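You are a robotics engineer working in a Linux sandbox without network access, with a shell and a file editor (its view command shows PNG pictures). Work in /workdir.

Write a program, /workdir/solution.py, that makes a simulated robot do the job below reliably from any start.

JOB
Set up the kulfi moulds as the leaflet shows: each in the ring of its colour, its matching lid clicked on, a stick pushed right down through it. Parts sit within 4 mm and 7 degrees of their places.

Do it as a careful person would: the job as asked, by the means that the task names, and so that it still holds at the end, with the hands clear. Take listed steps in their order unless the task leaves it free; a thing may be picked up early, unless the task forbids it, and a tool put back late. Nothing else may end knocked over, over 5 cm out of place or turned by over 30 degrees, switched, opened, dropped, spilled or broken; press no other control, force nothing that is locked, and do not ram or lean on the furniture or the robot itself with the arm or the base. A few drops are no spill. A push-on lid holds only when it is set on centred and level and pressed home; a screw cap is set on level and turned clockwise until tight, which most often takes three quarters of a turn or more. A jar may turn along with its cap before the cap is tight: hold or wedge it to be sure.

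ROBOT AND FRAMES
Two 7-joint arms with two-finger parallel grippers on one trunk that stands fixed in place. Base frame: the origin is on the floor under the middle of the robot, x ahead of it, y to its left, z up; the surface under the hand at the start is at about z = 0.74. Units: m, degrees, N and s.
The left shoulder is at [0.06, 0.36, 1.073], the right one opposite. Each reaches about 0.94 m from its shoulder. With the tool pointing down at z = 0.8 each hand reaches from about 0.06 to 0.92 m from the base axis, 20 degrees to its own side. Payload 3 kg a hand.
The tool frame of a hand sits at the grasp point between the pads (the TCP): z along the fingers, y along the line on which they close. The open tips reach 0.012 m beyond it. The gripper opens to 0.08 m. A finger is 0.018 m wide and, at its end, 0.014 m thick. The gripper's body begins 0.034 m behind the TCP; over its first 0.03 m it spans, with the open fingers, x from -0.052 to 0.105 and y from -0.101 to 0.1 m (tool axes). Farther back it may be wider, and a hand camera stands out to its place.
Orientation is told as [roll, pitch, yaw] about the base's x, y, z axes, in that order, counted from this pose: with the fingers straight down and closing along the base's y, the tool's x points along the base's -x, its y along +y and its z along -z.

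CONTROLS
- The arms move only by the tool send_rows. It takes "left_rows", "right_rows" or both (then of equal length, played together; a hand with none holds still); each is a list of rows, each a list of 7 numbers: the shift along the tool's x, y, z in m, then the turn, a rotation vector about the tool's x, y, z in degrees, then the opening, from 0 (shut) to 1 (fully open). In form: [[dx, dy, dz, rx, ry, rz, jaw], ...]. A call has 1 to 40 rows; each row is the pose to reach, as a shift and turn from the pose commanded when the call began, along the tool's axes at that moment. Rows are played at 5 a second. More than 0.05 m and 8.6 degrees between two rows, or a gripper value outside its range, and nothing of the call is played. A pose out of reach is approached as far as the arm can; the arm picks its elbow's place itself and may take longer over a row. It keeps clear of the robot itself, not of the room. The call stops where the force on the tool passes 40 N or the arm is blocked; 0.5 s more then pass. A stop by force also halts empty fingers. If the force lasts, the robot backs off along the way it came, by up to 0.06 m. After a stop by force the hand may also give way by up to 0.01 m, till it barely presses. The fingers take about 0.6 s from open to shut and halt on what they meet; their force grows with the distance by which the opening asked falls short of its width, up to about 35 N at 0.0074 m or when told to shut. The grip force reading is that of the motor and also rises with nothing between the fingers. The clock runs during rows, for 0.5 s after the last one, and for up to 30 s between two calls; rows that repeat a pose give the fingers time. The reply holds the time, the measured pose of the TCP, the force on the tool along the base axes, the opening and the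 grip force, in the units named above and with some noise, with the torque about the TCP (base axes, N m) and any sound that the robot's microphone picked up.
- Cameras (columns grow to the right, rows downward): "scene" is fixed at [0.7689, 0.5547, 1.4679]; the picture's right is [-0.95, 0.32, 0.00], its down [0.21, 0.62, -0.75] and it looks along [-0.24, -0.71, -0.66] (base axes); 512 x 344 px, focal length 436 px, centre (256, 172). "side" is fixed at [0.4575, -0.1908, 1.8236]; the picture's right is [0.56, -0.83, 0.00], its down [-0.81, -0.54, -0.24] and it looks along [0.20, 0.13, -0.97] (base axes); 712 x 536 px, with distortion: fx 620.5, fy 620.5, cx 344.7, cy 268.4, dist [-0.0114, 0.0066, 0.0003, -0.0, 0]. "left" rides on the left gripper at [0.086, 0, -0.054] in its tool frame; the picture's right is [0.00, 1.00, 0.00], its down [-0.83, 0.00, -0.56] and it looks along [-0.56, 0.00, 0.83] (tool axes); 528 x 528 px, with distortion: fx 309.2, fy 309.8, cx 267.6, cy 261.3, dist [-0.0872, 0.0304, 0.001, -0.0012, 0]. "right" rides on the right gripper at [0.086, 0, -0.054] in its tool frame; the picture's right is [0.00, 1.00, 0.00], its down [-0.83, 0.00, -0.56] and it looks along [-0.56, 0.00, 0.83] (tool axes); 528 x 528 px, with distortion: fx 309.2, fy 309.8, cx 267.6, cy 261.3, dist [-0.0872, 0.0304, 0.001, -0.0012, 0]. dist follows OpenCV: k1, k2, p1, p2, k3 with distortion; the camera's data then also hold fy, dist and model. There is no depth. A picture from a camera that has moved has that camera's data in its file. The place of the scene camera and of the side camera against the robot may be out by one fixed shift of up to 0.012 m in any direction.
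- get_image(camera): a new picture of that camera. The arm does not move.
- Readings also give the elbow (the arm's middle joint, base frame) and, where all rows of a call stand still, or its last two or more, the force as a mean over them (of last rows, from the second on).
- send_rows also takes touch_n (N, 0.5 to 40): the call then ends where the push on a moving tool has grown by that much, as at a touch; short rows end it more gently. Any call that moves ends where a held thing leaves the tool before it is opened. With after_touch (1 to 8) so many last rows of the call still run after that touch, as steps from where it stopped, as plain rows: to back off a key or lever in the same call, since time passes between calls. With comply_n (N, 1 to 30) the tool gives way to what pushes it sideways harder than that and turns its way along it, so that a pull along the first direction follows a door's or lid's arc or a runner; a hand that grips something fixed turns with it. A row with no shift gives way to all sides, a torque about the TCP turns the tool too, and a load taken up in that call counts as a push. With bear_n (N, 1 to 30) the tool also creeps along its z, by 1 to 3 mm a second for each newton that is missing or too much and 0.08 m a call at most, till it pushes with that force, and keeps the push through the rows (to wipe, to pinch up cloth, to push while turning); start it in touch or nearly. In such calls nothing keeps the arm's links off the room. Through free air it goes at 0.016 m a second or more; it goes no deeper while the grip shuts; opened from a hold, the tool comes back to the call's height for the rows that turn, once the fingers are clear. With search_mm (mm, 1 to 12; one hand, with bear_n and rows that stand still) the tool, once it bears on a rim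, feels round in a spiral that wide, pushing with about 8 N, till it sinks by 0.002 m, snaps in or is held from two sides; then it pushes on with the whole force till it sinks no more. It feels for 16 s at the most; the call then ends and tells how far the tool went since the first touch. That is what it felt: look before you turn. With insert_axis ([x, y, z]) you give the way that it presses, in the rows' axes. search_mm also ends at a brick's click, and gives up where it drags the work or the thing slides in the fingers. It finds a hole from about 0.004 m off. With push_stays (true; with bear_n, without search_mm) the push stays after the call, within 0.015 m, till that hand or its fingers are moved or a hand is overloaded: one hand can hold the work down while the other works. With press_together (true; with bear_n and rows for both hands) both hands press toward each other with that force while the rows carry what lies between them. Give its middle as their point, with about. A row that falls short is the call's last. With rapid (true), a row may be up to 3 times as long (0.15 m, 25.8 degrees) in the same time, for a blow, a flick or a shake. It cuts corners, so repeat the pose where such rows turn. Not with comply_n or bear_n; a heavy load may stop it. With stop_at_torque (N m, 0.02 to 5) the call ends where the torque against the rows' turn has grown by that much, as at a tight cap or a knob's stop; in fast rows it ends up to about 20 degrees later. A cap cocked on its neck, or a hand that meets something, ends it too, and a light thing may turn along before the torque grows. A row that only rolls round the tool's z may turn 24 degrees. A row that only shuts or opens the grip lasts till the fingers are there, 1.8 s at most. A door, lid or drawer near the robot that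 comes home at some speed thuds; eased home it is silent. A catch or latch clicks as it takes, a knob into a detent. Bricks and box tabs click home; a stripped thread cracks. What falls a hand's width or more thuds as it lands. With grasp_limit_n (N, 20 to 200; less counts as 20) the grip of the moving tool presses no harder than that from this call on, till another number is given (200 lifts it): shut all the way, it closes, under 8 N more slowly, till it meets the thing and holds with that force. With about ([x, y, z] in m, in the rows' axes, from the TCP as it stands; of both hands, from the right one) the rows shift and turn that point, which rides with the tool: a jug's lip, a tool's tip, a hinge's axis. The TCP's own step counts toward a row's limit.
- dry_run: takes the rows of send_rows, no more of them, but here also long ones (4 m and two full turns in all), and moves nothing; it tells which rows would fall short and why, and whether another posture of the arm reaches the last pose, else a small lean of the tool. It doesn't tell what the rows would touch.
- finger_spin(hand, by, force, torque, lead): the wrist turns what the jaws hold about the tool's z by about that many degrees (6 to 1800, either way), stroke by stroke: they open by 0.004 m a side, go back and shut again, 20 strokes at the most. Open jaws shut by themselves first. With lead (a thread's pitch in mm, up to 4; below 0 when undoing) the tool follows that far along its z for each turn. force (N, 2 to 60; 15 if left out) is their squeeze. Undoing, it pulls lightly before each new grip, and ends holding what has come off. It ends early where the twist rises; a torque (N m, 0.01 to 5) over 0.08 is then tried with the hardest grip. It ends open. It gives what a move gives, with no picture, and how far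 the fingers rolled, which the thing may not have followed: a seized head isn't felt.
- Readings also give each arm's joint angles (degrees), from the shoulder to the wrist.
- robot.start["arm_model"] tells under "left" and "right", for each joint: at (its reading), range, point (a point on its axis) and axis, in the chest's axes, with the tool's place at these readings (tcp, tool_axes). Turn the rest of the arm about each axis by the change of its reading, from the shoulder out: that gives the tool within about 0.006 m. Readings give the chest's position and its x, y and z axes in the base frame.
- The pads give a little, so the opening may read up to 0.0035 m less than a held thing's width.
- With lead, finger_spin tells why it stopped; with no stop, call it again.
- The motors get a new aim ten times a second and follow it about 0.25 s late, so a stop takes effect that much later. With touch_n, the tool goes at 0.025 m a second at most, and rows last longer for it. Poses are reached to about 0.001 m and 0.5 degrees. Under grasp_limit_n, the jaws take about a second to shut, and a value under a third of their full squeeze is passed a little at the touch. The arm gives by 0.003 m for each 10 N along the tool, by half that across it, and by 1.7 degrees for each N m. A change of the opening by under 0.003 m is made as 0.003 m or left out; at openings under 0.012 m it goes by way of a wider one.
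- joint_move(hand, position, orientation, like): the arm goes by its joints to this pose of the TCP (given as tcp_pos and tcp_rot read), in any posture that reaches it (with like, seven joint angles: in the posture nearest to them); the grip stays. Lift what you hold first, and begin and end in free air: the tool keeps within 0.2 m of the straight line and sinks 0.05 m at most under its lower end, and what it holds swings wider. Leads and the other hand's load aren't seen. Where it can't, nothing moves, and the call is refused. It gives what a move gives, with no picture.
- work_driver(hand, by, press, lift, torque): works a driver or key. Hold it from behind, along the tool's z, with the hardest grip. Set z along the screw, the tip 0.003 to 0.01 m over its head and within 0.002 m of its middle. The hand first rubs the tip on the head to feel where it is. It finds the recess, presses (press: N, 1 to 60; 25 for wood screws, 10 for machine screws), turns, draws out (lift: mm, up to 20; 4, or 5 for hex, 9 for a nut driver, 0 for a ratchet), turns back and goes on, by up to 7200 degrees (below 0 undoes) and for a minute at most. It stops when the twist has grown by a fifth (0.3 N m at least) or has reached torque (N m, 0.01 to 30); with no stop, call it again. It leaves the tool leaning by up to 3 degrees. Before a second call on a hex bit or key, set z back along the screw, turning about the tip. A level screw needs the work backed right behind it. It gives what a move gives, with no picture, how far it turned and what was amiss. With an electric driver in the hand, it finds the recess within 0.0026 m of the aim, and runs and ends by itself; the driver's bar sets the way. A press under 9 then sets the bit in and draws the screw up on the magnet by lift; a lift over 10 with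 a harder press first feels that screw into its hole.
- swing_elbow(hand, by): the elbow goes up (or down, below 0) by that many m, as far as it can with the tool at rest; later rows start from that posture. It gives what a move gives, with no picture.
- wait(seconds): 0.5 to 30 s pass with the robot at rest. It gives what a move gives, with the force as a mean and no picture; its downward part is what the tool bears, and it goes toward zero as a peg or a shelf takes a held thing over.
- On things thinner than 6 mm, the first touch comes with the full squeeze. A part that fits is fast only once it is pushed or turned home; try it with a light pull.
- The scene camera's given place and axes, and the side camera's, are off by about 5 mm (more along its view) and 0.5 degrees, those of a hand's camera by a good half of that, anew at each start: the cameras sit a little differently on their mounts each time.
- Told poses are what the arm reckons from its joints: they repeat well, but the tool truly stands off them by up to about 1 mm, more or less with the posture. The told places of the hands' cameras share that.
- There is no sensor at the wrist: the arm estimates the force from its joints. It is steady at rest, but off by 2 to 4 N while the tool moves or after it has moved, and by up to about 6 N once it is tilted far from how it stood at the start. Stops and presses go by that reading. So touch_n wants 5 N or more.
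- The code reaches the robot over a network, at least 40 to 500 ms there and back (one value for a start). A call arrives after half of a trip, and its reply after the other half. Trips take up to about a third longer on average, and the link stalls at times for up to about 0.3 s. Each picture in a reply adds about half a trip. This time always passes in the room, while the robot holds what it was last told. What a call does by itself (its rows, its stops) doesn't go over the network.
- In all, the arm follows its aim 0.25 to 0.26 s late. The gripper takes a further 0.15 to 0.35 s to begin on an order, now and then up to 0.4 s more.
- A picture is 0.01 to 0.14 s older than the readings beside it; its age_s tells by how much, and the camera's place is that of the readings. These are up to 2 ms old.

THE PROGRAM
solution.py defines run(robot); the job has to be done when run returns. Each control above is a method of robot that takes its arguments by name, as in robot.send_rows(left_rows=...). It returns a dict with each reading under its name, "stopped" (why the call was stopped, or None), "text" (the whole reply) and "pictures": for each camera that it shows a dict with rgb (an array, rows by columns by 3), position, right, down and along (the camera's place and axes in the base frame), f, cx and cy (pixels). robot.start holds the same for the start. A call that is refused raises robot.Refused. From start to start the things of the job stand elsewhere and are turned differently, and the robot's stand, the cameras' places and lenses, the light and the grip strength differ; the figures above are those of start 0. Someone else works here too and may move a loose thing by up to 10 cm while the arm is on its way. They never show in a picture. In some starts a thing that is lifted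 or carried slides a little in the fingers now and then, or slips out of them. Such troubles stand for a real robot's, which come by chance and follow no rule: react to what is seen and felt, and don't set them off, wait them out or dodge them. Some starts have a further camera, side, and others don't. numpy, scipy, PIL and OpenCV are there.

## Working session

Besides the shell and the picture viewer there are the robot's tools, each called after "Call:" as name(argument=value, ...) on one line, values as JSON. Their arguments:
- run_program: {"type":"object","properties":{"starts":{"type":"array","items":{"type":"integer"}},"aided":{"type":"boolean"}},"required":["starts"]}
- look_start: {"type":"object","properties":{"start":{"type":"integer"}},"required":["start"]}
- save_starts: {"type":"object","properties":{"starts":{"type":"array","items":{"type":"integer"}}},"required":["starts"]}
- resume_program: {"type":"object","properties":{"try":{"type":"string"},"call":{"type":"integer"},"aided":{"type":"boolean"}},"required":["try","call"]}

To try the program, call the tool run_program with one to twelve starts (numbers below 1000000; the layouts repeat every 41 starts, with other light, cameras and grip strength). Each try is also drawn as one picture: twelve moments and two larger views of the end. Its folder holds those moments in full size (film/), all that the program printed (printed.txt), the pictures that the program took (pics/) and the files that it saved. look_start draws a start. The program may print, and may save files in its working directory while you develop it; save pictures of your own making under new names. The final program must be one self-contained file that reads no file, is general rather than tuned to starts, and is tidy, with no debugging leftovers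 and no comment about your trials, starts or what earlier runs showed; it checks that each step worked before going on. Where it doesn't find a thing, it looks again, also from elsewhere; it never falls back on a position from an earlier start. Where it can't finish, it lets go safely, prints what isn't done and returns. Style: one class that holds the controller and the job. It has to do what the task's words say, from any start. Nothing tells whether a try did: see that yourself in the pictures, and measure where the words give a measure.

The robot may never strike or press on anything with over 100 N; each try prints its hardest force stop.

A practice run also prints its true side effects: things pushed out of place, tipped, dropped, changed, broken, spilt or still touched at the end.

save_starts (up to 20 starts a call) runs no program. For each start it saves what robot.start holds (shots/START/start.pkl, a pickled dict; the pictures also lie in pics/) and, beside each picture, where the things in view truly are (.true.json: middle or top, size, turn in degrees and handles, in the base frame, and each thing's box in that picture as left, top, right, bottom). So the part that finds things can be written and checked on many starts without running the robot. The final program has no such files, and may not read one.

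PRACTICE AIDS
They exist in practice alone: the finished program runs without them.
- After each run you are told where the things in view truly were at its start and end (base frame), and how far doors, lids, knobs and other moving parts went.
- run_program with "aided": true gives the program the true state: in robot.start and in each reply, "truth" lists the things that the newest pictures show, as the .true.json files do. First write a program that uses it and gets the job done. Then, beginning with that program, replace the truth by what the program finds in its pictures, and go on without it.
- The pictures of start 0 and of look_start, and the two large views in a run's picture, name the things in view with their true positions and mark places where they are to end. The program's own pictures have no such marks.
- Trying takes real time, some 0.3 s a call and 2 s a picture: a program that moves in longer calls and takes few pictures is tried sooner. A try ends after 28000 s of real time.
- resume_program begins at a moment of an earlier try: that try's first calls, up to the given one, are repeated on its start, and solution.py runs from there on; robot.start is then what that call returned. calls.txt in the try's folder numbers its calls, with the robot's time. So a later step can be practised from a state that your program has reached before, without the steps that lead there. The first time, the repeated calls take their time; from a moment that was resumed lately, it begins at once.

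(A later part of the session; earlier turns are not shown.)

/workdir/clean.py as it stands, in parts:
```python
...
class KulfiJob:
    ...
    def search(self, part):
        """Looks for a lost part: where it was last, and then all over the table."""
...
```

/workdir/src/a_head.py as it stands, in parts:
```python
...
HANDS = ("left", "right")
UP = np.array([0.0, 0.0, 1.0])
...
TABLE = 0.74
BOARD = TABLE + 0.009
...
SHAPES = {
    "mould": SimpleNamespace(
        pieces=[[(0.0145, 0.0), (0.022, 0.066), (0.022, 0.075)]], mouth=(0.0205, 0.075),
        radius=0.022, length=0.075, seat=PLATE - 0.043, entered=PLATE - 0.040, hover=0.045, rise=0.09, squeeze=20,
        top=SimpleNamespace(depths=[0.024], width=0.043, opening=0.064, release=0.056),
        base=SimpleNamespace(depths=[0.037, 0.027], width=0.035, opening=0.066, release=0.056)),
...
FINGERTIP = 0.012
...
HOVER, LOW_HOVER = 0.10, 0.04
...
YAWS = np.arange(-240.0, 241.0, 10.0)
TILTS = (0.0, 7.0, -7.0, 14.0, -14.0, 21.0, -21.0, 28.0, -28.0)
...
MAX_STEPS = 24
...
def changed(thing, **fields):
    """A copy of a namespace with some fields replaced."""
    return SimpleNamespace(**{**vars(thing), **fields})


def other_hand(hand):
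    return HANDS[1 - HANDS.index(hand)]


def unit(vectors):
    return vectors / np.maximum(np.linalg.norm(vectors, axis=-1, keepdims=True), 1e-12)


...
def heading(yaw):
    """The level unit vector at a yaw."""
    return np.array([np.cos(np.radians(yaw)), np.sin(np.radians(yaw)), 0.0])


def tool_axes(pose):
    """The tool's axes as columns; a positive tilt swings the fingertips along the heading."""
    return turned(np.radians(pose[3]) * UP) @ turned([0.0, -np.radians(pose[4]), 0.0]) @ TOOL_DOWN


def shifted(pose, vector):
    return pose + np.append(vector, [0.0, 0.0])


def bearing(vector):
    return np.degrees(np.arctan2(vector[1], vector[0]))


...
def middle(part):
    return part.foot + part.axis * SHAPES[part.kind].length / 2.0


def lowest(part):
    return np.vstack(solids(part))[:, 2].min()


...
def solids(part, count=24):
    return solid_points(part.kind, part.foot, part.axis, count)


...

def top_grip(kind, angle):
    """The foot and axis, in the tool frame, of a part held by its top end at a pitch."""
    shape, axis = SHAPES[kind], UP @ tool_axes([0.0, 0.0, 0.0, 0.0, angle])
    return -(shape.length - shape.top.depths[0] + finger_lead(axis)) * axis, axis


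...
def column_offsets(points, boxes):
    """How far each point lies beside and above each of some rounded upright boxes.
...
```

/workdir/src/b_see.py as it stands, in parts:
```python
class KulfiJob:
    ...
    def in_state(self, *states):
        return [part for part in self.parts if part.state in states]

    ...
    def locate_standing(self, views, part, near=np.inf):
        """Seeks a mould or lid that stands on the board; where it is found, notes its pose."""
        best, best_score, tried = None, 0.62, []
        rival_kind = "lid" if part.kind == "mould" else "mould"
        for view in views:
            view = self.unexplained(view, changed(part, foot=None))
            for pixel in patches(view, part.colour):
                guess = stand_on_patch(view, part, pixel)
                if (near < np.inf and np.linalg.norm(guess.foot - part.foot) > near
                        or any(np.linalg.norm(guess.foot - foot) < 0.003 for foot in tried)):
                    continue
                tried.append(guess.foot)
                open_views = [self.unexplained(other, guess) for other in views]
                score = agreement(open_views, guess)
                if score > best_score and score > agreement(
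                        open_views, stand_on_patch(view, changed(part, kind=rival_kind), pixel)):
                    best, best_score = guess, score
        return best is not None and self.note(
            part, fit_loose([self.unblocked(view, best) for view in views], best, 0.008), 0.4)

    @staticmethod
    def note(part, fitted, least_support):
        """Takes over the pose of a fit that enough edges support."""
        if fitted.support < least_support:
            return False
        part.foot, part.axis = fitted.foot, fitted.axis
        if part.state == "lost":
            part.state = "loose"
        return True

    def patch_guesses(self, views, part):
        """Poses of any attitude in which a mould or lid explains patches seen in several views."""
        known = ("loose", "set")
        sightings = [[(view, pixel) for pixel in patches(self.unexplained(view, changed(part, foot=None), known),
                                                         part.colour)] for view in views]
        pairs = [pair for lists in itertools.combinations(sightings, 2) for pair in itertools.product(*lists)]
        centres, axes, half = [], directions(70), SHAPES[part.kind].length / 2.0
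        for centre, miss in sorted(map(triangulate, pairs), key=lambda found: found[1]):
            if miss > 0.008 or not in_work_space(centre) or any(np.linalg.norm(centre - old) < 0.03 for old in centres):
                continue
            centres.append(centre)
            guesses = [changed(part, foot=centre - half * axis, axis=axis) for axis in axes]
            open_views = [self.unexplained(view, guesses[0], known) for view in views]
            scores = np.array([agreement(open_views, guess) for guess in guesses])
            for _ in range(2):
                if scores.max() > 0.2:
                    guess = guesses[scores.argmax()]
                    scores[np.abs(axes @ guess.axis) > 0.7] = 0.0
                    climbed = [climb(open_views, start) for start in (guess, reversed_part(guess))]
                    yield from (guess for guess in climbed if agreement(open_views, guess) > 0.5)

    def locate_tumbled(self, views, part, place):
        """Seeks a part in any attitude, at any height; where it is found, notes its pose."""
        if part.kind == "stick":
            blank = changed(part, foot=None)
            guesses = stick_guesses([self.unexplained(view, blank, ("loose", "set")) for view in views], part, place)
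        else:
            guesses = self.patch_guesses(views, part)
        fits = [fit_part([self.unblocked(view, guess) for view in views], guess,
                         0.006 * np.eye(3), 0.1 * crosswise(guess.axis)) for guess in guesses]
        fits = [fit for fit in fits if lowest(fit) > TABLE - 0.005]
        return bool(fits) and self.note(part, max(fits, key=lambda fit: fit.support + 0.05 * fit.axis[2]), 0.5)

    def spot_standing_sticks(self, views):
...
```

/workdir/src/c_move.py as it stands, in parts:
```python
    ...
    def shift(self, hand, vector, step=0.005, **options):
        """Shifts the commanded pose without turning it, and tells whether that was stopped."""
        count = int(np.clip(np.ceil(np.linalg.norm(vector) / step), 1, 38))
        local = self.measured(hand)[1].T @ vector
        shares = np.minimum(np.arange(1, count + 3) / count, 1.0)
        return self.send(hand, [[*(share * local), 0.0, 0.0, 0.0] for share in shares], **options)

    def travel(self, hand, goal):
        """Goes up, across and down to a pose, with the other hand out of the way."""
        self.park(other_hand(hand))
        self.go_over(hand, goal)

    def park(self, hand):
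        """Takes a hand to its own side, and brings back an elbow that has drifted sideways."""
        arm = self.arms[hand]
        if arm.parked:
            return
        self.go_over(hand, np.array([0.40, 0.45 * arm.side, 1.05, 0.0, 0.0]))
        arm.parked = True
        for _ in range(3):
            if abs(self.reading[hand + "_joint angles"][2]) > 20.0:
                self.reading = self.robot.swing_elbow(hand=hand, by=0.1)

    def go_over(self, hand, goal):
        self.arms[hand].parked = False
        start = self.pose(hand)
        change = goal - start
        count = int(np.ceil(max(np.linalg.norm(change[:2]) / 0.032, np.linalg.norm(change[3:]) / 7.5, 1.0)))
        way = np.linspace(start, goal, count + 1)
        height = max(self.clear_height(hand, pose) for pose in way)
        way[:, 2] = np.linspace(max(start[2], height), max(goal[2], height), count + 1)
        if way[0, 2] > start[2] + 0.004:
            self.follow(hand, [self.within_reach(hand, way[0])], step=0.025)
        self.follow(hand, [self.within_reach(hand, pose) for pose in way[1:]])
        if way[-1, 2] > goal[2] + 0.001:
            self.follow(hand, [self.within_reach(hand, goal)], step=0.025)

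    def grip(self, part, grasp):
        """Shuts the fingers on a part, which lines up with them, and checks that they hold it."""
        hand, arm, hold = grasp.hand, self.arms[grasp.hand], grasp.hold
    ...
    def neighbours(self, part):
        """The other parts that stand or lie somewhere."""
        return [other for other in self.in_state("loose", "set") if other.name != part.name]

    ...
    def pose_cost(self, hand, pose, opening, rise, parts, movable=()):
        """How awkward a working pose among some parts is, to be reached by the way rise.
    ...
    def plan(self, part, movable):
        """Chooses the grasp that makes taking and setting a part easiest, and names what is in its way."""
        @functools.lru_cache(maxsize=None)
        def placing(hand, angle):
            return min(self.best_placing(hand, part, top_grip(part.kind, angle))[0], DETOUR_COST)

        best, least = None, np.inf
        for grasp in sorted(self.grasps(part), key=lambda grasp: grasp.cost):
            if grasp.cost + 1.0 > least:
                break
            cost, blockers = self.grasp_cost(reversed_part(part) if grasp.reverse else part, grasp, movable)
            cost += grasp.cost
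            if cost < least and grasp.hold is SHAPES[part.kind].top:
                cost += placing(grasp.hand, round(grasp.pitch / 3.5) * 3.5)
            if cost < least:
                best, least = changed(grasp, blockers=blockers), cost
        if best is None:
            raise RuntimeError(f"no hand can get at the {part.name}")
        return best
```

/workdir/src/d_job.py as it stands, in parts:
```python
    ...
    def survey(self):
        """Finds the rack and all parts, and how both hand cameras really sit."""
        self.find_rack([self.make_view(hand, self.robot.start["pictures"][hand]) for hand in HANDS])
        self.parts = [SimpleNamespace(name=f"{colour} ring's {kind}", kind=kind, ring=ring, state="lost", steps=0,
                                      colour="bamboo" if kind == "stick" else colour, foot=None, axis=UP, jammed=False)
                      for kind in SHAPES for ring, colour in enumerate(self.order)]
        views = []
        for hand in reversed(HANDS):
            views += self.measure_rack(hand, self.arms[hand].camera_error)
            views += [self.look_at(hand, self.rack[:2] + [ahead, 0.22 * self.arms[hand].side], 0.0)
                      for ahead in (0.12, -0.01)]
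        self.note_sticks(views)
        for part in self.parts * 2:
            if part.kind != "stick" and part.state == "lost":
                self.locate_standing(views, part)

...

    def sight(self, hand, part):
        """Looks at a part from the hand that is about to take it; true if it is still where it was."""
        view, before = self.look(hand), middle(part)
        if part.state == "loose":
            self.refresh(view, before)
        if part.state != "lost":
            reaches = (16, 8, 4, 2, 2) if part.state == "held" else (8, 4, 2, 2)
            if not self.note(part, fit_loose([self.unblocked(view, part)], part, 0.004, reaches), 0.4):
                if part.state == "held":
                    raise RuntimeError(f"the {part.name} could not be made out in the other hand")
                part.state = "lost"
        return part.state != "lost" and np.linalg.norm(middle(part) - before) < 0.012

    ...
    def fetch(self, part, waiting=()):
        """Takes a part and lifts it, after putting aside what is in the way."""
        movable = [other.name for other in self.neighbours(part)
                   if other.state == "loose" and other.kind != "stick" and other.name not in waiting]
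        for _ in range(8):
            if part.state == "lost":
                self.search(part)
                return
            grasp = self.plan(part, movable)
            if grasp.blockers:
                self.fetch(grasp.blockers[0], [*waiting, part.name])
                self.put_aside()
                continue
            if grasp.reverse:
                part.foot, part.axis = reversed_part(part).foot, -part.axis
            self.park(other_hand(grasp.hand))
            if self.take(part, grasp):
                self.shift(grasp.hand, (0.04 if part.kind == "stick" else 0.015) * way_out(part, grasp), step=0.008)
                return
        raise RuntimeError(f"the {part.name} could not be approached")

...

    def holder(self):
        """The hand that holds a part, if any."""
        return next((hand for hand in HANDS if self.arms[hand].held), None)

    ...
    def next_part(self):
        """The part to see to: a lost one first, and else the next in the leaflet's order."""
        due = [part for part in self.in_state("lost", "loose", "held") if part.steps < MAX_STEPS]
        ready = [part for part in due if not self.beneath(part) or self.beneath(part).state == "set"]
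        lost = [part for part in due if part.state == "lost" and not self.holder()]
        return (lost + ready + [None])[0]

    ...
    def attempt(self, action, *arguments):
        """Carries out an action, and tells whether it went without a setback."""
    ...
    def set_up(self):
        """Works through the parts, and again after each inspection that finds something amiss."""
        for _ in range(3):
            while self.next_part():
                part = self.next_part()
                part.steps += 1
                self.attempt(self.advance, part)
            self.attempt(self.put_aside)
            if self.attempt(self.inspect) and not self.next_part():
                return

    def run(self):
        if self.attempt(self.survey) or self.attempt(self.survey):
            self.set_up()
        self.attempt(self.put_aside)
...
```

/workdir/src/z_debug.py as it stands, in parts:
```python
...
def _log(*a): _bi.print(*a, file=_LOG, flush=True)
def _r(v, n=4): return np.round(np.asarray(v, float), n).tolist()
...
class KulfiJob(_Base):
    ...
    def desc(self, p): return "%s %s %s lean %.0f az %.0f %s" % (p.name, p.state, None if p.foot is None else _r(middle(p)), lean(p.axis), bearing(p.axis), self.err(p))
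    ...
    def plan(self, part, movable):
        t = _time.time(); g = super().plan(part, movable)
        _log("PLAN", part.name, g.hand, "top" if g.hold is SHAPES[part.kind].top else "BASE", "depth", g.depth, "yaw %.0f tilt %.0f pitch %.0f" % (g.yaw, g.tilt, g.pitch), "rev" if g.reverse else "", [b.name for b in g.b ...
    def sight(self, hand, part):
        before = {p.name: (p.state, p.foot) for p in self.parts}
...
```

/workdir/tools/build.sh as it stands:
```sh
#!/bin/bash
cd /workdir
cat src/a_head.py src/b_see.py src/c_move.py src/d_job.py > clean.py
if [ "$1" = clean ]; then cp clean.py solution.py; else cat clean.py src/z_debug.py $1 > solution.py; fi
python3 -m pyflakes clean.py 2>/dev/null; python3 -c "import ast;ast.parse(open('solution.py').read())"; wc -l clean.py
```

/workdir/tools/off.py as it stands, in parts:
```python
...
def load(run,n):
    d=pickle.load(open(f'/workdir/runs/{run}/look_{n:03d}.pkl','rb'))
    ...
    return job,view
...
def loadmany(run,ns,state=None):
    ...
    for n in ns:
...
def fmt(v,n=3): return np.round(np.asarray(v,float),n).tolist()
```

```bash
cd /workdir; grep -n "HANDOVER\|SETBACK\|ASIDE\|END" runs/011_start16/log.txt | head -40; awk '/HANDOVER/{f=1} f{print; n++} n>45{exit}' runs/011_start16/log.txt | cut -c1-230; python3 - <<'E'
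import pickle,glob
d=pickle.load(open(sorted(glob.glob('shots/*/start.pkl'))[0],'rb'))
print(d['arm_model']['left'])
print(d['arm_model']['right']['range'])
E
```

```text
56:  60.7 SETBACK the green ring's mould slipped out of the fingers
75:HANDOVER
274: 323.2 SETBACK the arm fell short
276: 324.0 SETBACK the arm fell short
278: 324.9 SETBACK the arm fell short
279:ASIDE yellow ring's lid
300: 353.6 SETBACK the arm fell short
302: 355.2 SETBACK the arm fell short
304: 356.1 SETBACK the arm fell short
305:ASIDE yellow ring's lid
326: 384.2 SETBACK the arm fell short
328: 385.1 SETBACK the arm fell short
330: 385.9 SETBACK the arm fell short
331:ASIDE yellow ring's lid
352: 414.1 SETBACK the arm fell short
354: 414.9 SETBACK the arm fell short
356: 415.8 SETBACK the arm fell short
357:ASIDE yellow ring's lid
378: 443.9 SETBACK the arm fell short
380: 444.7 SETBACK the arm fell short
382: 445.5 SETBACK the arm fell short
383:ASIDE yellow ring's lid
404: 474.9 SETBACK the arm fell short
406: 475.7 SETBACK the arm fell short
408: 476.5 SETBACK the arm fell short
409:ASIDE red ring's lid
727: 809.9 END ["yellow ring's lid", "yellow ring's stick"] 1413s real
HANDOVER
  87.8  send l 5 [0.6351, 0.3704, 0.8872] [67.8, -0.1] F [1.0, -0.6, -1.2] w 0.034 17.6 q [4.0, 20.0, -5.0, 122.0, 3.0, 39.0, 65.0] foot [0.6247, 0.3449, 0.8823]   
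  91.2  send l 14 [0.5321, 0.1351, 0.9257] [-32.2, 27.8] F [0.8, -1.1, -0.2] w 0.034 17.1 q [-11.0, 6.0, 36.0, 150.0, 4.0, -2.0, -12.0] foot [0.5135, 0.1468, 0.9084]   
  93.6  send l 9 [0.4682, -0.0009, 0.95] [-90.1, 44.1] F [1.5, -0.3, -1.3] w 0.034 17.8 q [-48.0, 42.0, 80.0, 144.0, -6.0, 8.0, -62.0] foot [0.4683, 0.0154, 0.9273]   
  96.8  send r 13 [0.4625, -0.1218, 1.045] [83.6, 40.8] F [-1.5, 0.5, -0.1] w 0.064 0.1 q [66.0, -24.0, -42.0, 150.0, 37.0, 32.0, -89.0]    
  97.8  send r 2 [0.4685, -0.0992, 1.0444] [90.0, 44.2] F [-0.1, -0.5, 0.4] w 0.064 0.2 q [74.0, -21.0, -48.0, 146.0, 43.0, 36.0, -98.0]    
  97.8  look 18 right
SIGHT True support 0.75 green ring's mould held [0.4693, -0.0069, 0.9511] lean 40 az -89 err [0.3, 5.1, -1.9] true tilt 41
  99.6  send r 6 [0.4695, -0.0484, 1.0024] [89.9, 44.2] F [-0.5, 0.8, -0.1] w 0.064 0.0 q [85.0, -9.0, -53.0, 142.0, 62.0, 35.0, -110.0]    
  99.6  look 19 right
SIGHT True support 0.81 green ring's mould held [0.469, -0.0083, 0.9516] lean 40 az -89 err [0.0, 3.7, -1.4] true tilt 41
 102.7  send r 12 [0.4696, -0.0251, 0.9713] [90.0, 44.2] F [-0.4, -0.2, -0.2] w 0.064 0.1 q [87.0, 1.0, -53.0, 139.0, 75.0, 38.0, -118.0]  7.0  
 105.2  send r 5 [0.4699, -0.0252, 0.9713] [89.9, 44.2] F [-0.5, -1.1, 1.5] w 0.0392 19.4 q [87.0, 1.0, -53.0, 139.0, 75.0, 38.0, -118.0]    
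 106.8  send l 3 [0.4684, -0.0005, 0.9495] [-90.1, 44.1] F [-0.1, -1.7, -0.8] w 0.0659 0.0 q [-48.0, 42.0, 80.0, 144.0, -6.0, 8.0, -62.0]    
 109.3  send l 10 [0.4689, 0.0548, 1.0071] [-90.1, 44.1] F [0.6, -2.3, -2.2] w 0.0659 0.1 q [-69.0, 43.0, 96.0, 147.0, -8.0, 18.0, -61.0]    
 112.5  send l 13 [0.4047, 0.4216, 1.0473] [-6.4, 3.3] F [1.1, -0.7, -0.4] w 0.0659 0.0 q [-140.0, 52.0, 133.0, 155.0, -38.0, 68.0, 15.0]    
 113.5  send l 2 [0.4002, 0.4498, 1.0505] [-0.1, -0.1] F [1.6, -0.6, 0.3] w 0.0659 0.1 q [-142.0, 51.0, 132.0, 152.0, -37.0, 72.0, 17.0]    
 119.3  send r 11 [0.6511, -0.0271, 0.917] [29.8, 0.3] F [0.7, -0.1, 0.3] w 0.04 22.0 q [76.0, 51.0, -59.0, 94.0, 48.0, 64.0, -26.0] foot [0.6501, -0.028, 0.8565]   
 120.3  send r 2 [0.65, -0.0275, 0.9036] [29.9, 0.3] F [-0.9, 0.4, 0.3] w 0.04 22.5 q [75.0, 51.0, -58.0, 94.0, 48.0, 62.0, -27.0] foot [0.649, -0.0284, 0.8431]   
 120.3  look 20 right
GRIP green ring's mould support 0.72 dfoot [3.1, 2.1, -1.4] dpitch 2.4 lean 2.2 err [-0.1, 0.8, 1.2] true tilt 3
ENTRY green ring's mould True [0.6505, -0.0277, 0.798] moved [1.0, 0.2, 0.0] 
 121.8  send r 4 [0.6534, -0.029, 0.8639] [30.4, 2.7] F [1.2, 0.9, 0.5] w 0.04 21.4 q [74.0, 54.0, -56.0, 96.0, 53.0, 57.0, -30.0] foot [0.6505, -0.0279, 0.8047]   
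 121.8  look 21 right
GRIP green ring's mould support 0.75 dfoot [0.0, 0.0, 0.1] dpitch 0.4 lean 0.0 err [-0.2, 1.2, 0.5] true tilt 2
 125.5  send r 16 [0.6537, -0.0288, 0.8153] [30.4, 2.6] F [0.0, -0.2, -0.9] w 0.04 21.7 q [71.0, 58.0, -51.0, 94.0, 55.0, 53.0, -31.0] foot [0.6506, -0.0278, 0.756] 6.0 STOP stopped in row 15 (right hand): the force on the tool ch
 127.0  send r 3 [0.6537, -0.0287, 0.8153] [30.4, 2.6] F [0.0, 0.0, -0.9] w 0.0559 0.0 q [71.0, 58.0, -51.0, 94.0, 55.0, 53.0, -31.0]    
 129.0  send r 7 [0.6538, -0.0281, 0.8851] [30.4, 2.6] F [0.0, -0.5, -1.0] w 0.0559 0.1 q [75.0, 52.0, -56.0, 96.0, 51.0, 58.0, -29.0]    
 129.0  look 22 right
SITS green ring's mould True support 0.81 [-1.4, -0.5, -0.3] lean 1.1 err [0.7, 0.2, 0.1] true tilt 0
PLAN yellow ring's mould right top depth 0.024 yaw 70 tilt 0 pitch 0   0.8s
 132.6  send r 11 [0.5489, 0.243, 0.9123] [69.9, 0.1] F [-0.3, -0.8, -0.8] w 0.064 0.1 q [75.0, 62.0, -45.0, 58.0, 40.0, 73.0, -34.0]    
 132.6  look 23 right
SIGHT True support 0.73 yellow ring's mould loose [0.5506, 0.2431, 0.7865] lean 0 az 0 err [0.6, 1.1, 0.5] true tilt 0
 134.5  send r 6 [0.5504, 0.2436, 0.8518] [69.9, 0.1] F [0.8, 0.9, 0.0] w 0.064 0.1 q [74.0, 67.0, -44.0, 58.0, 43.0, 69.0, -35.0]    
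 134.5  look 24 right
SIGHT True support 0.68 yellow ring's mould loose [0.5504, 0.2427, 0.7865] lean 0 az 0 err [0.4, 0.7, 0.5] true tilt 0
 137.6  send r 12 [0.5506, 0.2423, 0.8123] [69.9, 0.1] F [0.8, 2.4, 0.9] w 0.064 0.0 q [73.0, 70.0, -42.0, 57.0, 44.0, 66.0, -35.0]  7.0  
 140.3  send r 5 [0.5507, 0.2426, 0.8131] [69.9, -0.0] F [0.2, -0.1, 2.0] w 0.0413 19.2 q [73.0, 70.0, -42.0, 57.0, 43.0, 66.0, -35.0]    
 141.7  send r 4 [0.5502, 0.2423, 0.8274] [69.9, -0.0] F [0.5, -0.6, -0.2] w 0.0413 18.9 q [73.0, 69.0, -42.0, 58.0, 43.0, 67.0, -35.0] foot [0.5499, 0.2424, 0.7633]   
 143.4  send r 5 [0.5502, 0.2429, 0.9179] [69.9, 0.2] F [0.7, -0.4, -0.3] w 0.0413 19.2 q [75.0, 62.0, -45.0, 58.0, 41.0, 74.0, -34.0] foot [0.5504, 0.2431, 0.8538]   
 145.7  send r 9 [0.6503, 0.0402, 0.9196] [40.2, -0.3] F [-0.6, -0.2, -0.7] w 0.0413 19.9 q [72.0, 53.0, -54.0, 83.0, 44.0, 67.0, -28.0] foot [0.6501, 0.0399, 0.8555]   
 146.7  send r 2 [0.6501, 0.0402, 0.9068] [40.2, 0.4] F [1.0, -0.1, 0.3] w 0.0413 19.0 q [72.0, 54.0, -53.0, 84.0, 45.0, 65.0, -29.0] foot [0.6505, 0.0404, 0.8427]   
 146.7  look 25 right
GRIP yellow ring's mould support 0.77 dfoot [-0.2, 1.0, -0.7] dpitch 0.3 lean 0.0 err [0.3, 1.4, 0.1] true tilt 1
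ENTRY yellow ring's mould True [0.6504, 0.0403, 0.798] moved [0.3, -0.0, 0.0] 
{'at': [10.38, 11.13, 4.42, 106.02, -0.97, 62.89, 15.19], 'range': [[-164.0, 164.0], [-99.0, 99.0], [-164.0, 164.0], [6.0, 174.0], [-164.0, 164.0], [-33.0, 179.0], [-209.0, 119.0]], 'point': [[0.06, 0.36, 0.0], [0.06, 0.36, 0.0], [0.12, 0.349, 0.3101], [0.1982, 0.3282, 0.2942], [0.5648, 0.2303, 0.1926], [0.5648, 0.2303, 0.1926], [0.6497, 0.2073, 0.0856]], 'axis': [[0.0, 0.0, -1.0], [0.1802, 0.9836, 0.0], [-0.1898, 0.0348, -0.9812], [0.2541, 0.9671, -0.0149], [-0.8592, 0.2328, 0.4557], [0.2616, 0.9652, 0.0002], [-0.0001, -0.0002, 1.0]], 'slides': [False, False, False, False, False, False, False], 'tcp': [0.6497, 0.2074, -0.0144], 'tool_axes': [[-1.0, -0.0004, -0.0001], [-0.0004, 1.0, 0.0002], [0.0001, 0.0002, -1.0]]}
[[-164.0, 164.0], [-99.0, 99.0], [-164.0, 164.0], [6.0, 174.0], [-164.0, 164.0], [-33.0, 179.0], [-209.0, 119.0]]
```

```bash
cd /workdir; grep -n "SETBACK\|SEARCHED\|END" runs/011_start15/log.txt | head -8; grep -n " look " runs/011_start15/log.txt | sed -n 28,45p | tr '\n' ';'; cat tools/looks.py; ls runs/011_start15 | grep -v look_; python3 - <<'E'
import re,glob,numpy as np
for f in sorted(glob.glob('runs/011*/log.txt')):
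    q={'l':[],'r':[]}
    for l in open(f):
        m=re.search(r'send (\w) .* q \[([^\]]*)\]',l)
        if m: q[m[1]].append([float(x) for x in m[2].split(',')])
    print(f,[(h,np.abs(np.array(v)[:,2]).max(),np.median(np.abs(np.array(v)[:,2]))) for h,v in q.items()])
E
```

```text
107: 122.5 SETBACK the red ring's mould slipped out of the fingers
120:SEARCHED red ring's mould loose [0.8487, 0.1358, 0.7677] lean 85 az -11 err [-0.3, -1.2, 0.7] true tilt 85 21s
121: 141.6 SETBACK no hand can get at the red ring's mould
122: 141.6 SETBACK no hand can get at the red ring's mould
123: 141.6 SETBACK no hand can get at the red ring's mould
124: 141.6 SETBACK no hand can get at the red ring's mould
125: 141.6 SETBACK no hand can get at the red ring's mould
126: 141.6 SETBACK no hand can get at the red ring's mould
119: 141.6  look 28 left;144: 152.6  look 29 left;147: 154.4  look 30 left;155: 166.9  look 31 left;159: 168.6  look 32 left;165: 177.2  look 33 left;169: 181.4  look 34 left;172: 183.2  look 35 left;180: 196.3  look 36 left;184: 198.0  look 37 left;189: 205.4  look 38 left;193: 209.1  look 39 left;196: 211.1  look 40 left;204: 224.0  look 41 left;208: 225.6  look 42 left;214: 234.1  look 43 left;219: 241.7  look 44 right;222: 243.6  look 45 right;import sys,pickle,cv2,numpy as np
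sys.path.insert(0,'tools'); from sheet import sheet
run=sys.argv[1]; ns=[int(a) for a in sys.argv[4:]]
ims=[cv2.cvtColor(pickle.load(open(f'runs/{run}/look_{n:03d}.pkl','rb'))['picture']['rgb'],cv2.COLOR_RGB2BGR) for n in ns]
sheet(ims,'view/looks.png',int(sys.argv[2]),float(sys.argv[3]),[f'{run} {n}' for n in ns])
calls.txt
film
film.png
log.txt
pics
printed.txt
solution.py
runs/011_start10/log.txt [('l', np.float64(35.0), np.float64(14.0)), ('r', np.float64(33.0), np.float64(9.0))]
runs/011_start11/log.txt [('l', np.float64(38.0), np.float64(18.0)), ('r', np.float64(30.0), np.float64(4.0))]
runs/011_start12/log.txt [('l', np.float64(36.0), np.float64(17.0)), ('r', np.float64(35.0), np.float64(10.0))]
runs/011_start13/log.txt [('l', np.float64(36.0), np.float64(16.0)), ('r', np.float64(32.0), np.float64(8.0))]
runs/011_start14/log.txt [('l', np.float64(51.0), np.float64(27.0)), ('r', np.float64(34.0), np.float64(18.0))]
runs/011_start15/log.txt [('l', np.float64(39.0), np.float64(20.0)), ('r', np.float64(32.0), np.float64(9.0))]
runs/011_start16/log.txt [('l', np.float64(143.0), np.float64(34.0)), ('r', np.float64(136.0), np.float64(86.0))]
runs/011_start17/log.txt [('l', np.float64(39.0), np.float64(19.0)), ('r', np.float64(31.0), np.float64(6.0))]
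runs/011_start18/log.txt [('l', np.float64(41.0), np.float64(20.0)), ('r', np.float64(34.0), np.float64(12.0))]
runs/011_start19/log.txt [('l', np.float64(38.0), np.float64(19.0)), ('r', np.float64(33.0), np.float64(4.0))]
runs/011_start20/log.txt [('l', np.float64(39.0), np.float64(17.0)), ('r', np.float64(35.0), np.float64(10.0))]
runs/011_start21/log.txt [('l', np.float64(41.0), np.float64(19.5)), ('r', np.float64(145.0), np.float64(120.0))]
```

```bash
cd /workdir; python3 tools/looks.py 011_start15 3 0.9 26 27 28
```

```text
(no output)
```

View /workdir/view/looks.png

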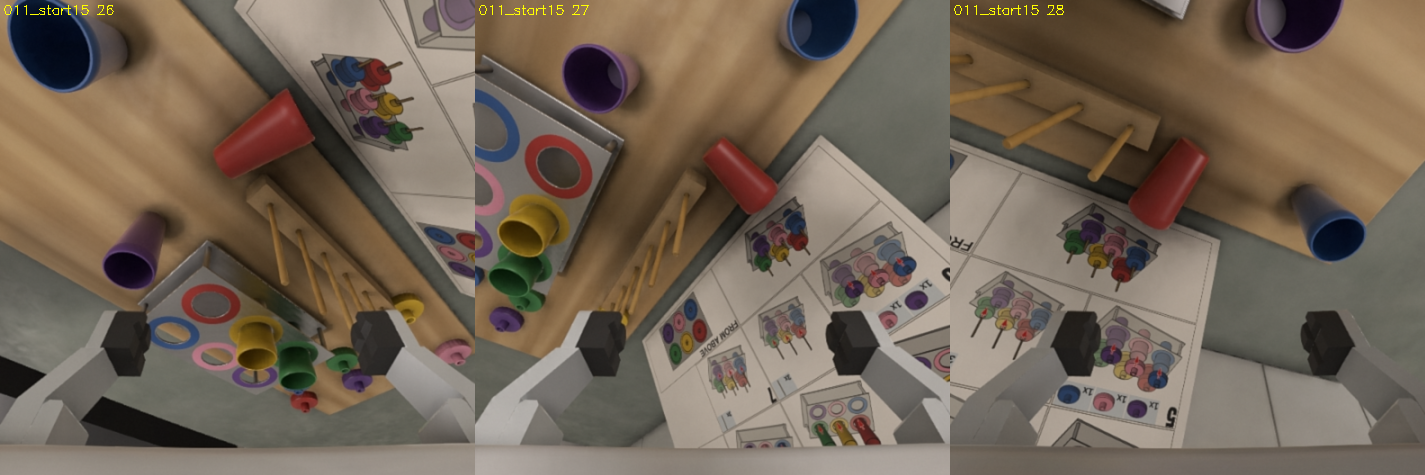

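```bash
cd /workdir; cat tools/t_stick.py; time python3 tools/t_stick.py '01[01]*' 2>&1 | cut -c1-200 | head -70
```

```text
exec(open('/workdir/tools/off.py').read())
import re
cases=[]
for run in sorted(sum([glob.glob('runs/'+p) for p in sys.argv[1].split(',')],[])):
    L=[l for l in open(run+'/log.txt').read().split('\n') if ' send' not in l]
    for i,l in enumerate(L):
        if l.startswith('SEARCHED') and 'stick' in l:
            j=i-1; ns=[]
            while ' look ' in L[j]: ns.insert(0,int(L[j].split()[2])); j-=1
            ns=ns[len(ns)%3:]
            for k in range(0,len(ns),3): cases.append((run[5:],ns[k:k+3],' '.join(l.split()[1:4])))
for run,ns,name in cases[int(sys.argv[2]) if len(sys.argv)>2 else 0:int(sys.argv[3]) if len(sys.argv)>3 else 999]:
    job,views=loadmany(run,ns); part=[p for p in job.parts if p.name==name][0]
    place=np.mean([v.position[:2] for v in views],0)
    tr=[t for v in views for t in v.truth if t['name']=='bamboo stick' and t['tilt']>5]
    t0=time.time(); blank=changed(part,foot=None)
    G=list(stick_guesses([job.unexplained(v,blank,('loose','set')) for v in views],part,place))
    print(run,ns,'place',fmt(place,2),'true',tr[0]['centre'] if tr else None,tr[0]['tilt'] if tr else '')
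    for g in G:
        f=fit_part([job.unblocked(v,g) for v in views],g,0.006*np.eye(3),0.1*crosswise(g.axis))
        ok=tr and np.linalg.norm(middle(f)-tr[0]['centre'])<0.008
        print('    ','TRUE ' if ok else '     ',fmt(middle(g)),'->',fmt(middle(f)),'lean %.0f az %.0f support %.2f low %.4f'%(lean(f.axis),bearing(f.axis),f.support,lowest(f)))
010_start1 [90, 91, 92] place [0.62, 0.02] true [0.689, 0.076, 0.801] 36
     TRUE  [0.688, 0.076, 0.802] -> [0.687, 0.076, 0.8] lean 34 az -127 support 0.57 low 0.7471
           [0.691, 0.082, 0.789] -> [0.691, 0.082, 0.787] lean 35 az -132 support 0.54 low 0.7344
           [0.679, 0.067, 0.815] -> [0.675, 0.064, 0.822] lean 36 az -129 support 0.51 low 0.7700
           [0.658, 0.05, 0.809] -> [0.659, 0.05, 0.812] lean 14 az 161 support 0.15 low 0.7503
010_start1 [95, 96, 97] place [0.66, 0.04] true [0.689, 0.076, 0.801] 36
     TRUE  [0.688, 0.074, 0.806] -> [0.689, 0.076, 0.801] lean 36 az -130 support 0.78 low 0.7489
           [0.694, 0.082, 0.789] -> [0.694, 0.083, 0.785] lean 32 az -129 support 0.47 low 0.7310
           [0.649, 0.06, 0.804] -> [0.647, 0.062, 0.803] lean 8 az -61 support 0.29 low 0.7403
           [0.701, 0.089, 0.776] -> [0.699, 0.089, 0.771] lean 32 az -129 support 0.48 low 0.7167
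010_start1 [102, 103, 104] place [0.66, 0.05] true [0.69, 0.075, 0.801] 36
     TRUE  [0.689, 0.076, 0.801] -> [0.689, 0.075, 0.801] lean 36 az -130 support 0.84 low 0.7486
           [0.684, 0.07, 0.814] -> [0.684, 0.068, 0.813] lean 37 az -129 support 0.69 low 0.7615
           [0.654, 0.058, 0.814] -> [0.652, 0.059, 0.816] lean 4 az -115 support 0.23 low 0.7533
           [0.694, 0.083, 0.786] -> [0.693, 0.083, 0.785] lean 33 az -125 support 0.43 low 0.7312
010_start1 [107, 108, 109] place [0.67, 0.05] true [0.69, 0.075, 0.801] 36
     TRUE  [0.689, 0.076, 0.8] -> [0.689, 0.076, 0.801] lean 36 az -129 support 0.78 low 0.7492
           [0.693, 0.082, 0.787] -> [0.692, 0.084, 0.783] lean 31 az -123 support 0.50 low 0.7281
           [0.681, 0.067, 0.815] -> [0.681, 0.068, 0.813] lean 32 az -124 support 0.52 low 0.7583
           [0.701, 0.091, 0.774] -> [0.699, 0.089, 0.77] lean 32 az -128 support 0.37 low 0.7158
010_start1 [115, 116, 117] place [0.67, 0.04] true [0.733, 0.04, 0.751] 90
     TRUE  [0.732, 0.038, 0.754] -> [0.733, 0.039, 0.75] lean 90 az -84 support 0.74 low 0.7476
           [0.652, 0.051, 0.814] -> [0.65, 0.051, 0.809] lean 7 az 89 support 0.26 low 0.7468
           [0.656, 0.046, 0.798] -> [0.657, 0.045, 0.801] lean 22 az 121 support 0.21 low 0.7422
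     TRUE  [0.736, 0.04, 0.738] -> [0.735, 0.04, 0.744] lean 79 az 100 support 0.63 low 0.7292
010_start2 [90, 91, 92] place [0.62, -0.13] true [0.735, -0.083, 0.751] 90
     TRUE  [0.735, -0.082, 0.751] -> [0.736, -0.083, 0.753] lean 92 az 75 support 0.68 low 0.7483
           [0.742, -0.049, 0.757] -> [0.742, -0.052, 0.758] lean 86 az 76 support 0.42 low 0.7505
           [0.732, -0.069, 0.792] -> [0.73, -0.073, 0.787] lean 57 az -111 support 0.48 low 0.7513
           [0.739, -0.055, 0.781] -> [0.738, -0.059, 0.779] lean 48 az -116 support 0.29 low 0.7356
010_start2 [93, 94, 95] place [0.71, -0.11] true [0.735, -0.083, 0.751] 90
     TRUE  [0.736, -0.084, 0.747] -> [0.736, -0.083, 0.747] lean 93 az -103 support 0.56 low 0.7412
           [0.691, -0.072, 0.76] -> [0.691, -0.073, 0.758] lean 90 az 90 support 0.57 low 0.7553
           [0.748, -0.034, 0.75] -> [0.747, -0.035, 0.748] lean 83 az -106 support 0.37 low 0.7385
           [0.624, -0.126, 0.756] -> [0.623, -0.127, 0.756] lean 22 az -24 support 0.17 low 0.6975
010_start5 [110, 111, 112] place [0.69, -0.04] true [0.737, 0.03, 0.801] 36
           [0.73, 0.027, 0.813] -> [0.731, 0.026, 0.813] lean 36 az -136 support 0.74 low 0.7607
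           [0.721, 0.02, 0.825] -> [0.721, 0.02, 0.824] lean 38 az -140 support 0.56 low 0.7731
           [0.74, 0.036, 0.793] -> [0.739, 0.037, 0.79] lean 34 az -133 support 0.73 low 0.7368
           [0.704, 0.016, 0.822] -> [0.702, 0.019, 0.816] lean 20 az -94 support 0.34 low 0.7564
010_start5 [117, 118, 119] place [0.7, 0.0] true [0.737, 0.031, 0.801] 36
           [0.734, 0.03, 0.808] -> [0.733, 0.028, 0.809] lean 36 az -136 support 0.82 low 0.7564
           [0.74, 0.036, 0.795] -> [0.739, 0.035, 0.793] lean 34 az -134 support 0.55 low 0.7392
           [0.726, 0.021, 0.818] -> [0.724, 0.022, 0.82] lean 38 az -138 support 0.53 low 0.7695
           [0.746, 0.042, 0.776] -> [0.743, 0.043, 0.774] lean 30 az -130 support 0.56 low 0.7186
010_start5 [125, 126, 127] place [0.45, 0.13] true [0.522, 0.167, 0.742] 90
     TRUE  [0.522, 0.168, 0.742] -> [0.522, 0.168, 0.743] lean 92 az 52 support 0.76 low 0.7387
     TRUE  [0.516, 0.163, 0.756] -> [0.522, 0.168, 0.743] lean 92 az 52 support 0.77 low 0.7389
     TRUE  [0.527, 0.178, 0.754] -> [0.526, 0.172, 0.743] lean 84 az -128 support 0.61 low 0.7332
           [0.514, 0.154, 0.737] -> [0.515, 0.158, 0.736] lean 66 az 54 support 0.47 low 0.7089
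010_start5 [129, 130, 131] place [0.77, -0.08] true [0.522, 0.167, 0.742] 90
           [0.7, 0.002, 0.82] -> [0.7, 0.004, 0.822] lean 34 az -59 support 0.28 low 0.7691
           [0.704, 0.036, 0.756] -> [0.704, 0.034, 0.758] lean 48 az -59 support 0.42 low 0.7141
           [0.83, -0.061, 0.774] -> [0.831, -0.064, 0.776] lean 90 az -90 support 0.50 low 0.7733
           [0.687, 0.052, 0.745] -> [0.69, 0.06, 0.748] lean 41 az -66 support 0.00 low 0.6992
010_start5 [132, 133, 134] place [0.74, -0.03] true [0.522, 0.167, 0.742] 90
           [0.711, 0.012, 0.779] -> [0.711, 0.012, 0.771] lean 17 az -3 support 0.36 low 0.7106
           [0.703, 0.013, 0.753] -> [0.705, 0.013, 0.754] lean 17 az 2 support 0.39 low 0.6932
           [0.708, 0.005, 0.805] -> [0.709, 0.006, 0.797] lean 9 az -130 support 0.23 low 0.7346
           [0.687, -0.026, 0.781] -> [0.688, -0.029, 0.781] lean 15 az -26 support 0.22 low 0.7196
010_start5 [135, 136, 137] place [0.79, -0.15] true [0.522, 0.167, 0.742] 90
           [0.941, -0.101, 0.781] -> [0.939, -0.102, 0.779] lean 25 az -161 support 0.35 low 0.7207
           [0.932, -0.109, 0.796] -> [0.93, -0.115, 0.803] lean 25 az -163 support 0.25 low 0.7450
           [0.919, -0.111, 0.809] -> [0.919, -0.11, 0.804] lean 26 az -163 support 0.32 low 0.7469
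           [0.952, -0.094, 0.767] -> [0.957, -0.089, 0.758] lean 26 az -155 support 0.34 low 0.7011
010_start5 [139, 140, 141] place [0.79, -0.15] true [0.522, 0.167, 0.742] 90
           [0.929, -0.114, 0.798] -> [0.932, -0.116, 0.794] lean 30 az -157 support 0.40 low 0.7380
           [0.93, -0.099, 0.794] -> [0.931, -0.096, 0.79] lean 29 az -145 support 0.27 low 0.7347
           [0.945, -0.098, 0.769] -> [0.944, -0.096, 0.767] lean 33 az -178 support 0.31 low 0.7133
           [0.935, -0.108, 0.782] -> [0.934, -0.109, 0.78] lean 29 az -148 support 0.34 low 0.7241
real	0m10.783s
user	0m10.352s
sys	0m0.623s
```

```bash
cd /workdir; python3 - <<'E'
def sub(f,a,b,n=1):
    s=open(f).read(); assert s.count(a)>=1,(f,a); open(f,'w').write(s.replace(a,b,n))
# posture
s=open('src/c_move.py').read()
a=s.index('    def travel(self'); b=s.index('    def go_over(self')
s=s[:a]+'''    def travel(self, hand, goal):
        self.make_ready(hand)
        self.go_over(hand, goal)

    def make_ready(self, hand):
        """Takes the other hand out of the way, and this arm out of a twisted posture."""
        self.park(other_hand(hand))
        if self.twist(hand) > (100.0 if self.arms[hand].held else 55.0):
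            self.park(hand)

    def twist(self, hand):
        """How far the upper arm is rolled out of its usual posture."""
        return abs(self.reading[hand + "_joint angles"][2])

    def park(self, hand):
        """Takes a hand to its own side, and its arm into the posture that it started in."""
        arm = self.arms[hand]
        if arm.parked:
            return
        place = np.array([0.40, 0.45 * arm.side, 1.05, 0.0, 0.0])
        try:
            self.go_over(hand, place)
        finally:
            if self.twist(hand) > 25.0 and self.height(hand) > 0.98:
                self.reading = self.robot.joint_move(hand=hand, position=place[:3].tolist(), orientation=[0.0, 0.0, 0.0],
                                                     like=list(self.robot.start[hand + "_joint angles"]))
                arm.yaw = 0.0
        arm.parked = True

    def go_over(self, hand, goal):
        """Goes up, across and down to a pose."""
'''+s[b+len('    def go_over(self, hand, goal):\n'):]
s=s.replace('''        if best is None:
            raise RuntimeError(f"no hand can get at the {part.name}")
        return best
''','''        return best

    def drag_ways(self, part):
        """The level ways along which a part can slide to a freer place, the best first."""
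        obstacles, centre = self.obstacles(self.neighbours(part)), middle(part)
        points = np.vstack([centre + share * (np.vstack(solids(part, 12)) - centre) for share in (0.3, 0.65, 1.0)])

        def room(way):
            return np.maximum(*column_offsets(points + way, obstacles)).min()

        def worth(way):
            remoteness = min(np.linalg.norm((centre + way - arm.shoulder)[:2]) for arm in self.arms.values())
            return min(room(way), 0.06) - 0.1 * np.linalg.norm(way) - 0.3 * max(abs(remoteness - 0.55) - 0.12, 0.0)

        ways = [length * heading(bearing(part.axis) + angle)
                for length in (0.03, 0.06, 0.10, 0.15) for angle in (0, 8, 20, 45, 90, 135, 160, 172, 180, 188, 200, 225, 270, 315, 340, 352)]
        rolls = part.kind != "lid" and abs(part.axis[2]) < 0.9
        here = np.zeros(3)
        return sorted((way for way in ways if (not rolls or abs(np.cross(way, part.axis)[2]) < 0.022)
                       and worth(way) > worth(here) - 0.008
                       and all(room(share * way) > min(room(here), 0.0) - 0.004 for share in np.linspace(0.1, 1.0, 10))),
                      key=worth, reverse=True)

    def plan_drag(self, part):
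        """Chooses a hand, a pose in which its shut fingertips press on a part, and the way to draw it."""
        parts, starts = self.neighbours(part), []
        for hand, spot, yaw, tilt in itertools.product(HANDS, pressing_spots(part), YAWS, TILTS[::2] + TILTS[1::2]):
            pose = np.array([*spot, yaw, tilt])
            pose[:3] += 0.009 * abs(np.sin(np.radians(tilt))) * UP - FINGERTIP * tool_axes(pose)[:, 2]
            cost = self.pose_cost(hand, pose, 0.0, LOW_HOVER * UP, parts)[0] + abs(tilt) / 8.0
            if cost < np.inf:
                starts.append((cost, hand, pose))
        starts.sort(key=lambda start: start[0])
        for way, (_, hand, pose) in itertools.product(self.drag_ways(part)[:12], starts[:80]):
            if all(self.pose_cost(hand, shifted(pose, share * way), 0.0, LOW_HOVER * UP, parts)[0] < np.inf
                   for share in np.linspace(1.0, 0.125, 8)):
                return hand, pose, way
        return None
''').replace("TILTS[::2] + TILTS[1::2]","TILTS")
open('src/c_move.py','w').write(s)

sub('src/a_head.py','''def top_grip(''','''def pressing_spots(part):
    """Places on the upper side of a fallen part."""
    if part.kind == "lid":
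        points = np.vstack(solids(part))
        return [points[points[:, 2] > points[:, 2].max() - 0.002].mean(axis=0)]
    radii, heights = np.array(SHAPES[part.kind].pieces[0]).T
    return [part.foot + height * part.axis + np.interp(height, heights, radii) * unit(UP - part.axis[2] * part.axis)
            for height in np.linspace(0.12, 0.88, 4) * heights[-1]]


def top_grip(''')

sub('src/d_job.py','''            grasp = self.plan(part, movable)
''','''            grasp = self.plan(part, movable)
            if grasp is None:
                self.drag(part)
                return
''')
sub('src/d_job.py','''            self.park(other_hand(grasp.hand))
''','''            self.make_ready(grasp.hand)
''')
sub('src/d_job.py','''    def holder(self):''','''    def drag(self, part):
        """Draws a part that cannot be gripped where it is into the open; else it waits till another is set."""
        plan = self.plan_drag(part)
        if plan is None:
            part.stuck_at = len(self.in_state("set"))
            raise RuntimeError(f"no hand can get at the {part.name}")
        hand, pose, way = plan
        self.arms[hand].opening = 0.0
        self.travel(hand, shifted(pose, LOW_HOVER * UP))
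        if self.shift(hand, -(LOW_HOVER + 0.004) * UP, step=0.004, touch_n=5.0) and self.height(hand) > pose[2] + 0.008:
            way = np.zeros(3)
        else:
            self.shift(hand, way, step=0.004, bear_n=5.0)
        self.shift(hand, LOW_HOVER * UP, step=0.01)
        part.foot, part.state = part.foot + way, "lost"

    def holder(self):''')
sub('src/d_job.py','''foot=None, axis=UP, jammed=False)''','''foot=None, axis=UP, jammed=False,
                                      stuck_at=None)''')
sub('src/d_job.py','''        due = [part for part in self.in_state("lost", "loose", "held") if part.steps < MAX_STEPS]
''','''        due = [part for part in self.in_state("lost", "loose", "held")
               if part.steps < MAX_STEPS and part.stuck_at != len(self.in_state("set"))]
''')
sub('src/d_job.py','''        for _ in range(3):
            while self.next_part():
                part = self.next_part()
                part.steps += 1
                self.attempt(self.advance, part)
            self.attempt(self.put_aside)
            if self.attempt(self.inspect) and not self.next_part():
                return
''','''        for _ in range(3):
            while self.next_part():
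                part = self.next_part()
                part.steps += 1
                self.attempt(self.advance, part)
            self.attempt(self.put_aside)
            if self.attempt(self.inspect) and not self.in_state("lost", "loose"):
                return
            for part in self.in_state("lost", "loose"):
                if part.steps:
                    part.state, part.steps, part.stuck_at = "lost", MAX_STEPS // 2, None
''')
sub('src/b_see.py','''        fits = [fit for fit in fits if lowest(fit) > TABLE - 0.005]
        return bool(fits) and self.note(part, max(fits, key=lambda fit: fit.support + 0.05 * fit.axis[2]), 0.5)
''','''        fits = [changed(fit, support=fit.support - 0.12 * (part.kind == "stick" and lowest(fit) > BOARD + 0.004))
                for fit in fits if lowest(fit) > TABLE - 0.005]
        return bool(fits) and self.note(part, max(fits, key=lambda fit: fit.support + 0.05 * fit.axis[2]), 0.5)
''')
sub('src/z_debug.py','''        t = _time.time(); g = super().plan(part, movable)
''','''        t = _time.time(); g = super().plan(part, movable)
        if g is None: _log("PLAN", part.name, "NONE %.1fs" % (_time.time() - t)); return None
''')
sub('src/z_debug.py','''    def sight(self, hand, part):''','''    def plan_drag(self, part):
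        t = _time.time(); p = super().plan_drag(part)
        _log("DRAG", self.desc(part), p and (p[0], _r(p[1]), _r(p[2])), "%.1fs" % (_time.time() - t)); return p
    def park(self, hand):
        q = self.reading[hand + "_joint angles"]; was = self.arms[hand].parked
        try: super().park(hand)
        finally:
            if not was: _log(self.t(), "PARKED", hand, _r(q, 0), "->", _r(self.reading[hand + "_joint angles"], 0), _r(self.pose(hand)), self.reading["stopped"] or "", "JM" if "joint" in self.reading["text"][:80] else "")
    def sight(self, hand, part):''')
E
tools/build.sh
cat > tools/t_drag.py <<'E'
exec(open('/workdir/tools/off.py').read())
for a in sys.argv[1:]:
    run,n,name=a.split(':'); job,v=load(run,int(n)); part=[p for p in job.parts if p.name.startswith(name.split('_')[0]) and p.kind==name.split('_')[1]][0]
    if part.state=='lost':
        job,views=loadmany(run,[int(n)-2,int(n)-1,int(n)]); part=[p for p in job.parts if p.name==part.name][0]
        print(job.locate_tumbled(views,part,np.mean([v.position[:2] for v in views],0)))
    print(part.name,part.state,fmt(middle(part)),fmt(part.axis))
    t=time.time(); print(job.plan(part,[]),time.time()-t)
    t=time.time(); print([fmt(w) for w in job.drag_ways(part)][:12],time.time()-t)
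    t=time.time(); print(job.plan_drag(part),time.time()-t)
E
python3 tools/t_drag.py 011_start15:28:red_mould 010_start2:92:yellow_stick 010_start1:117:yellow_stick
```

```text
1657 clean.py
True
red ring's mould loose [0.849, 0.136, 0.768] [0.977, -0.194, 0.082]
None 0.27671146392822266
[[-0.051, 0.031, 0.0], [-0.017, 0.025, 0.0], [-0.057, 0.02, 0.0], [-0.026, 0.016, 0.0], [-0.028, 0.01, 0.0], [-0.059, 0.012, 0.0], [-0.029, 0.006, 0.0], [-0.03, 0.002, 0.0], [-0.06, 0.003, 0.0], [-0.03, -0.005, 0.0], [-0.059, -0.009, 0.0], [-0.025, -0.017, 0.0]] 0.027787446975708008
('left', array([ 0.81954657,  0.14163337,  0.79280422, 50.        ,  0.        ]), array([-0.0512926 ,  0.03112988,  0.        ])) 0.63311767578125
True
yellow ring's stick loose [0.736, -0.083, 0.753] [0.252, 0.967, -0.036]
None 1.0492620468139648
[[-0.025, -0.097, 0.0], [-0.038, -0.145, 0.0], [-0.017, -0.025, 0.0], [-0.017, -0.149, 0.0], [-0.015, -0.058, 0.0], [-0.023, -0.055, 0.0], [-0.012, -0.028, 0.0], [-0.012, -0.099, 0.0], [-0.026, -0.015, 0.0], [-0.015, 0.026, 0.0], [-0.034, -0.049, 0.0], [-0.038, -0.092, 0.0]] 0.03093552589416504
None 1.5672240257263184
True
yellow ring's stick loose [0.733, 0.039, 0.75] [0.102, -0.995, 0.003]
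None 1.293813705444336
[[-0.015, 0.149, 0.0], [-0.014, 0.058, 0.0], [-0.013, 0.027, 0.0], [-0.024, 0.097, 0.0], [-0.01, 0.099, 0.0], [-0.006, -0.15, 0.0], [-0.007, 0.029, 0.0], [-0.006, 0.06, 0.0], [-0.036, 0.146, 0.0], [-0.026, 0.054, 0.0], [-0.023, 0.019, 0.0], [-0.015, -0.058, 0.0]] 0.03219294548034668
None 1.8592300415039062
```

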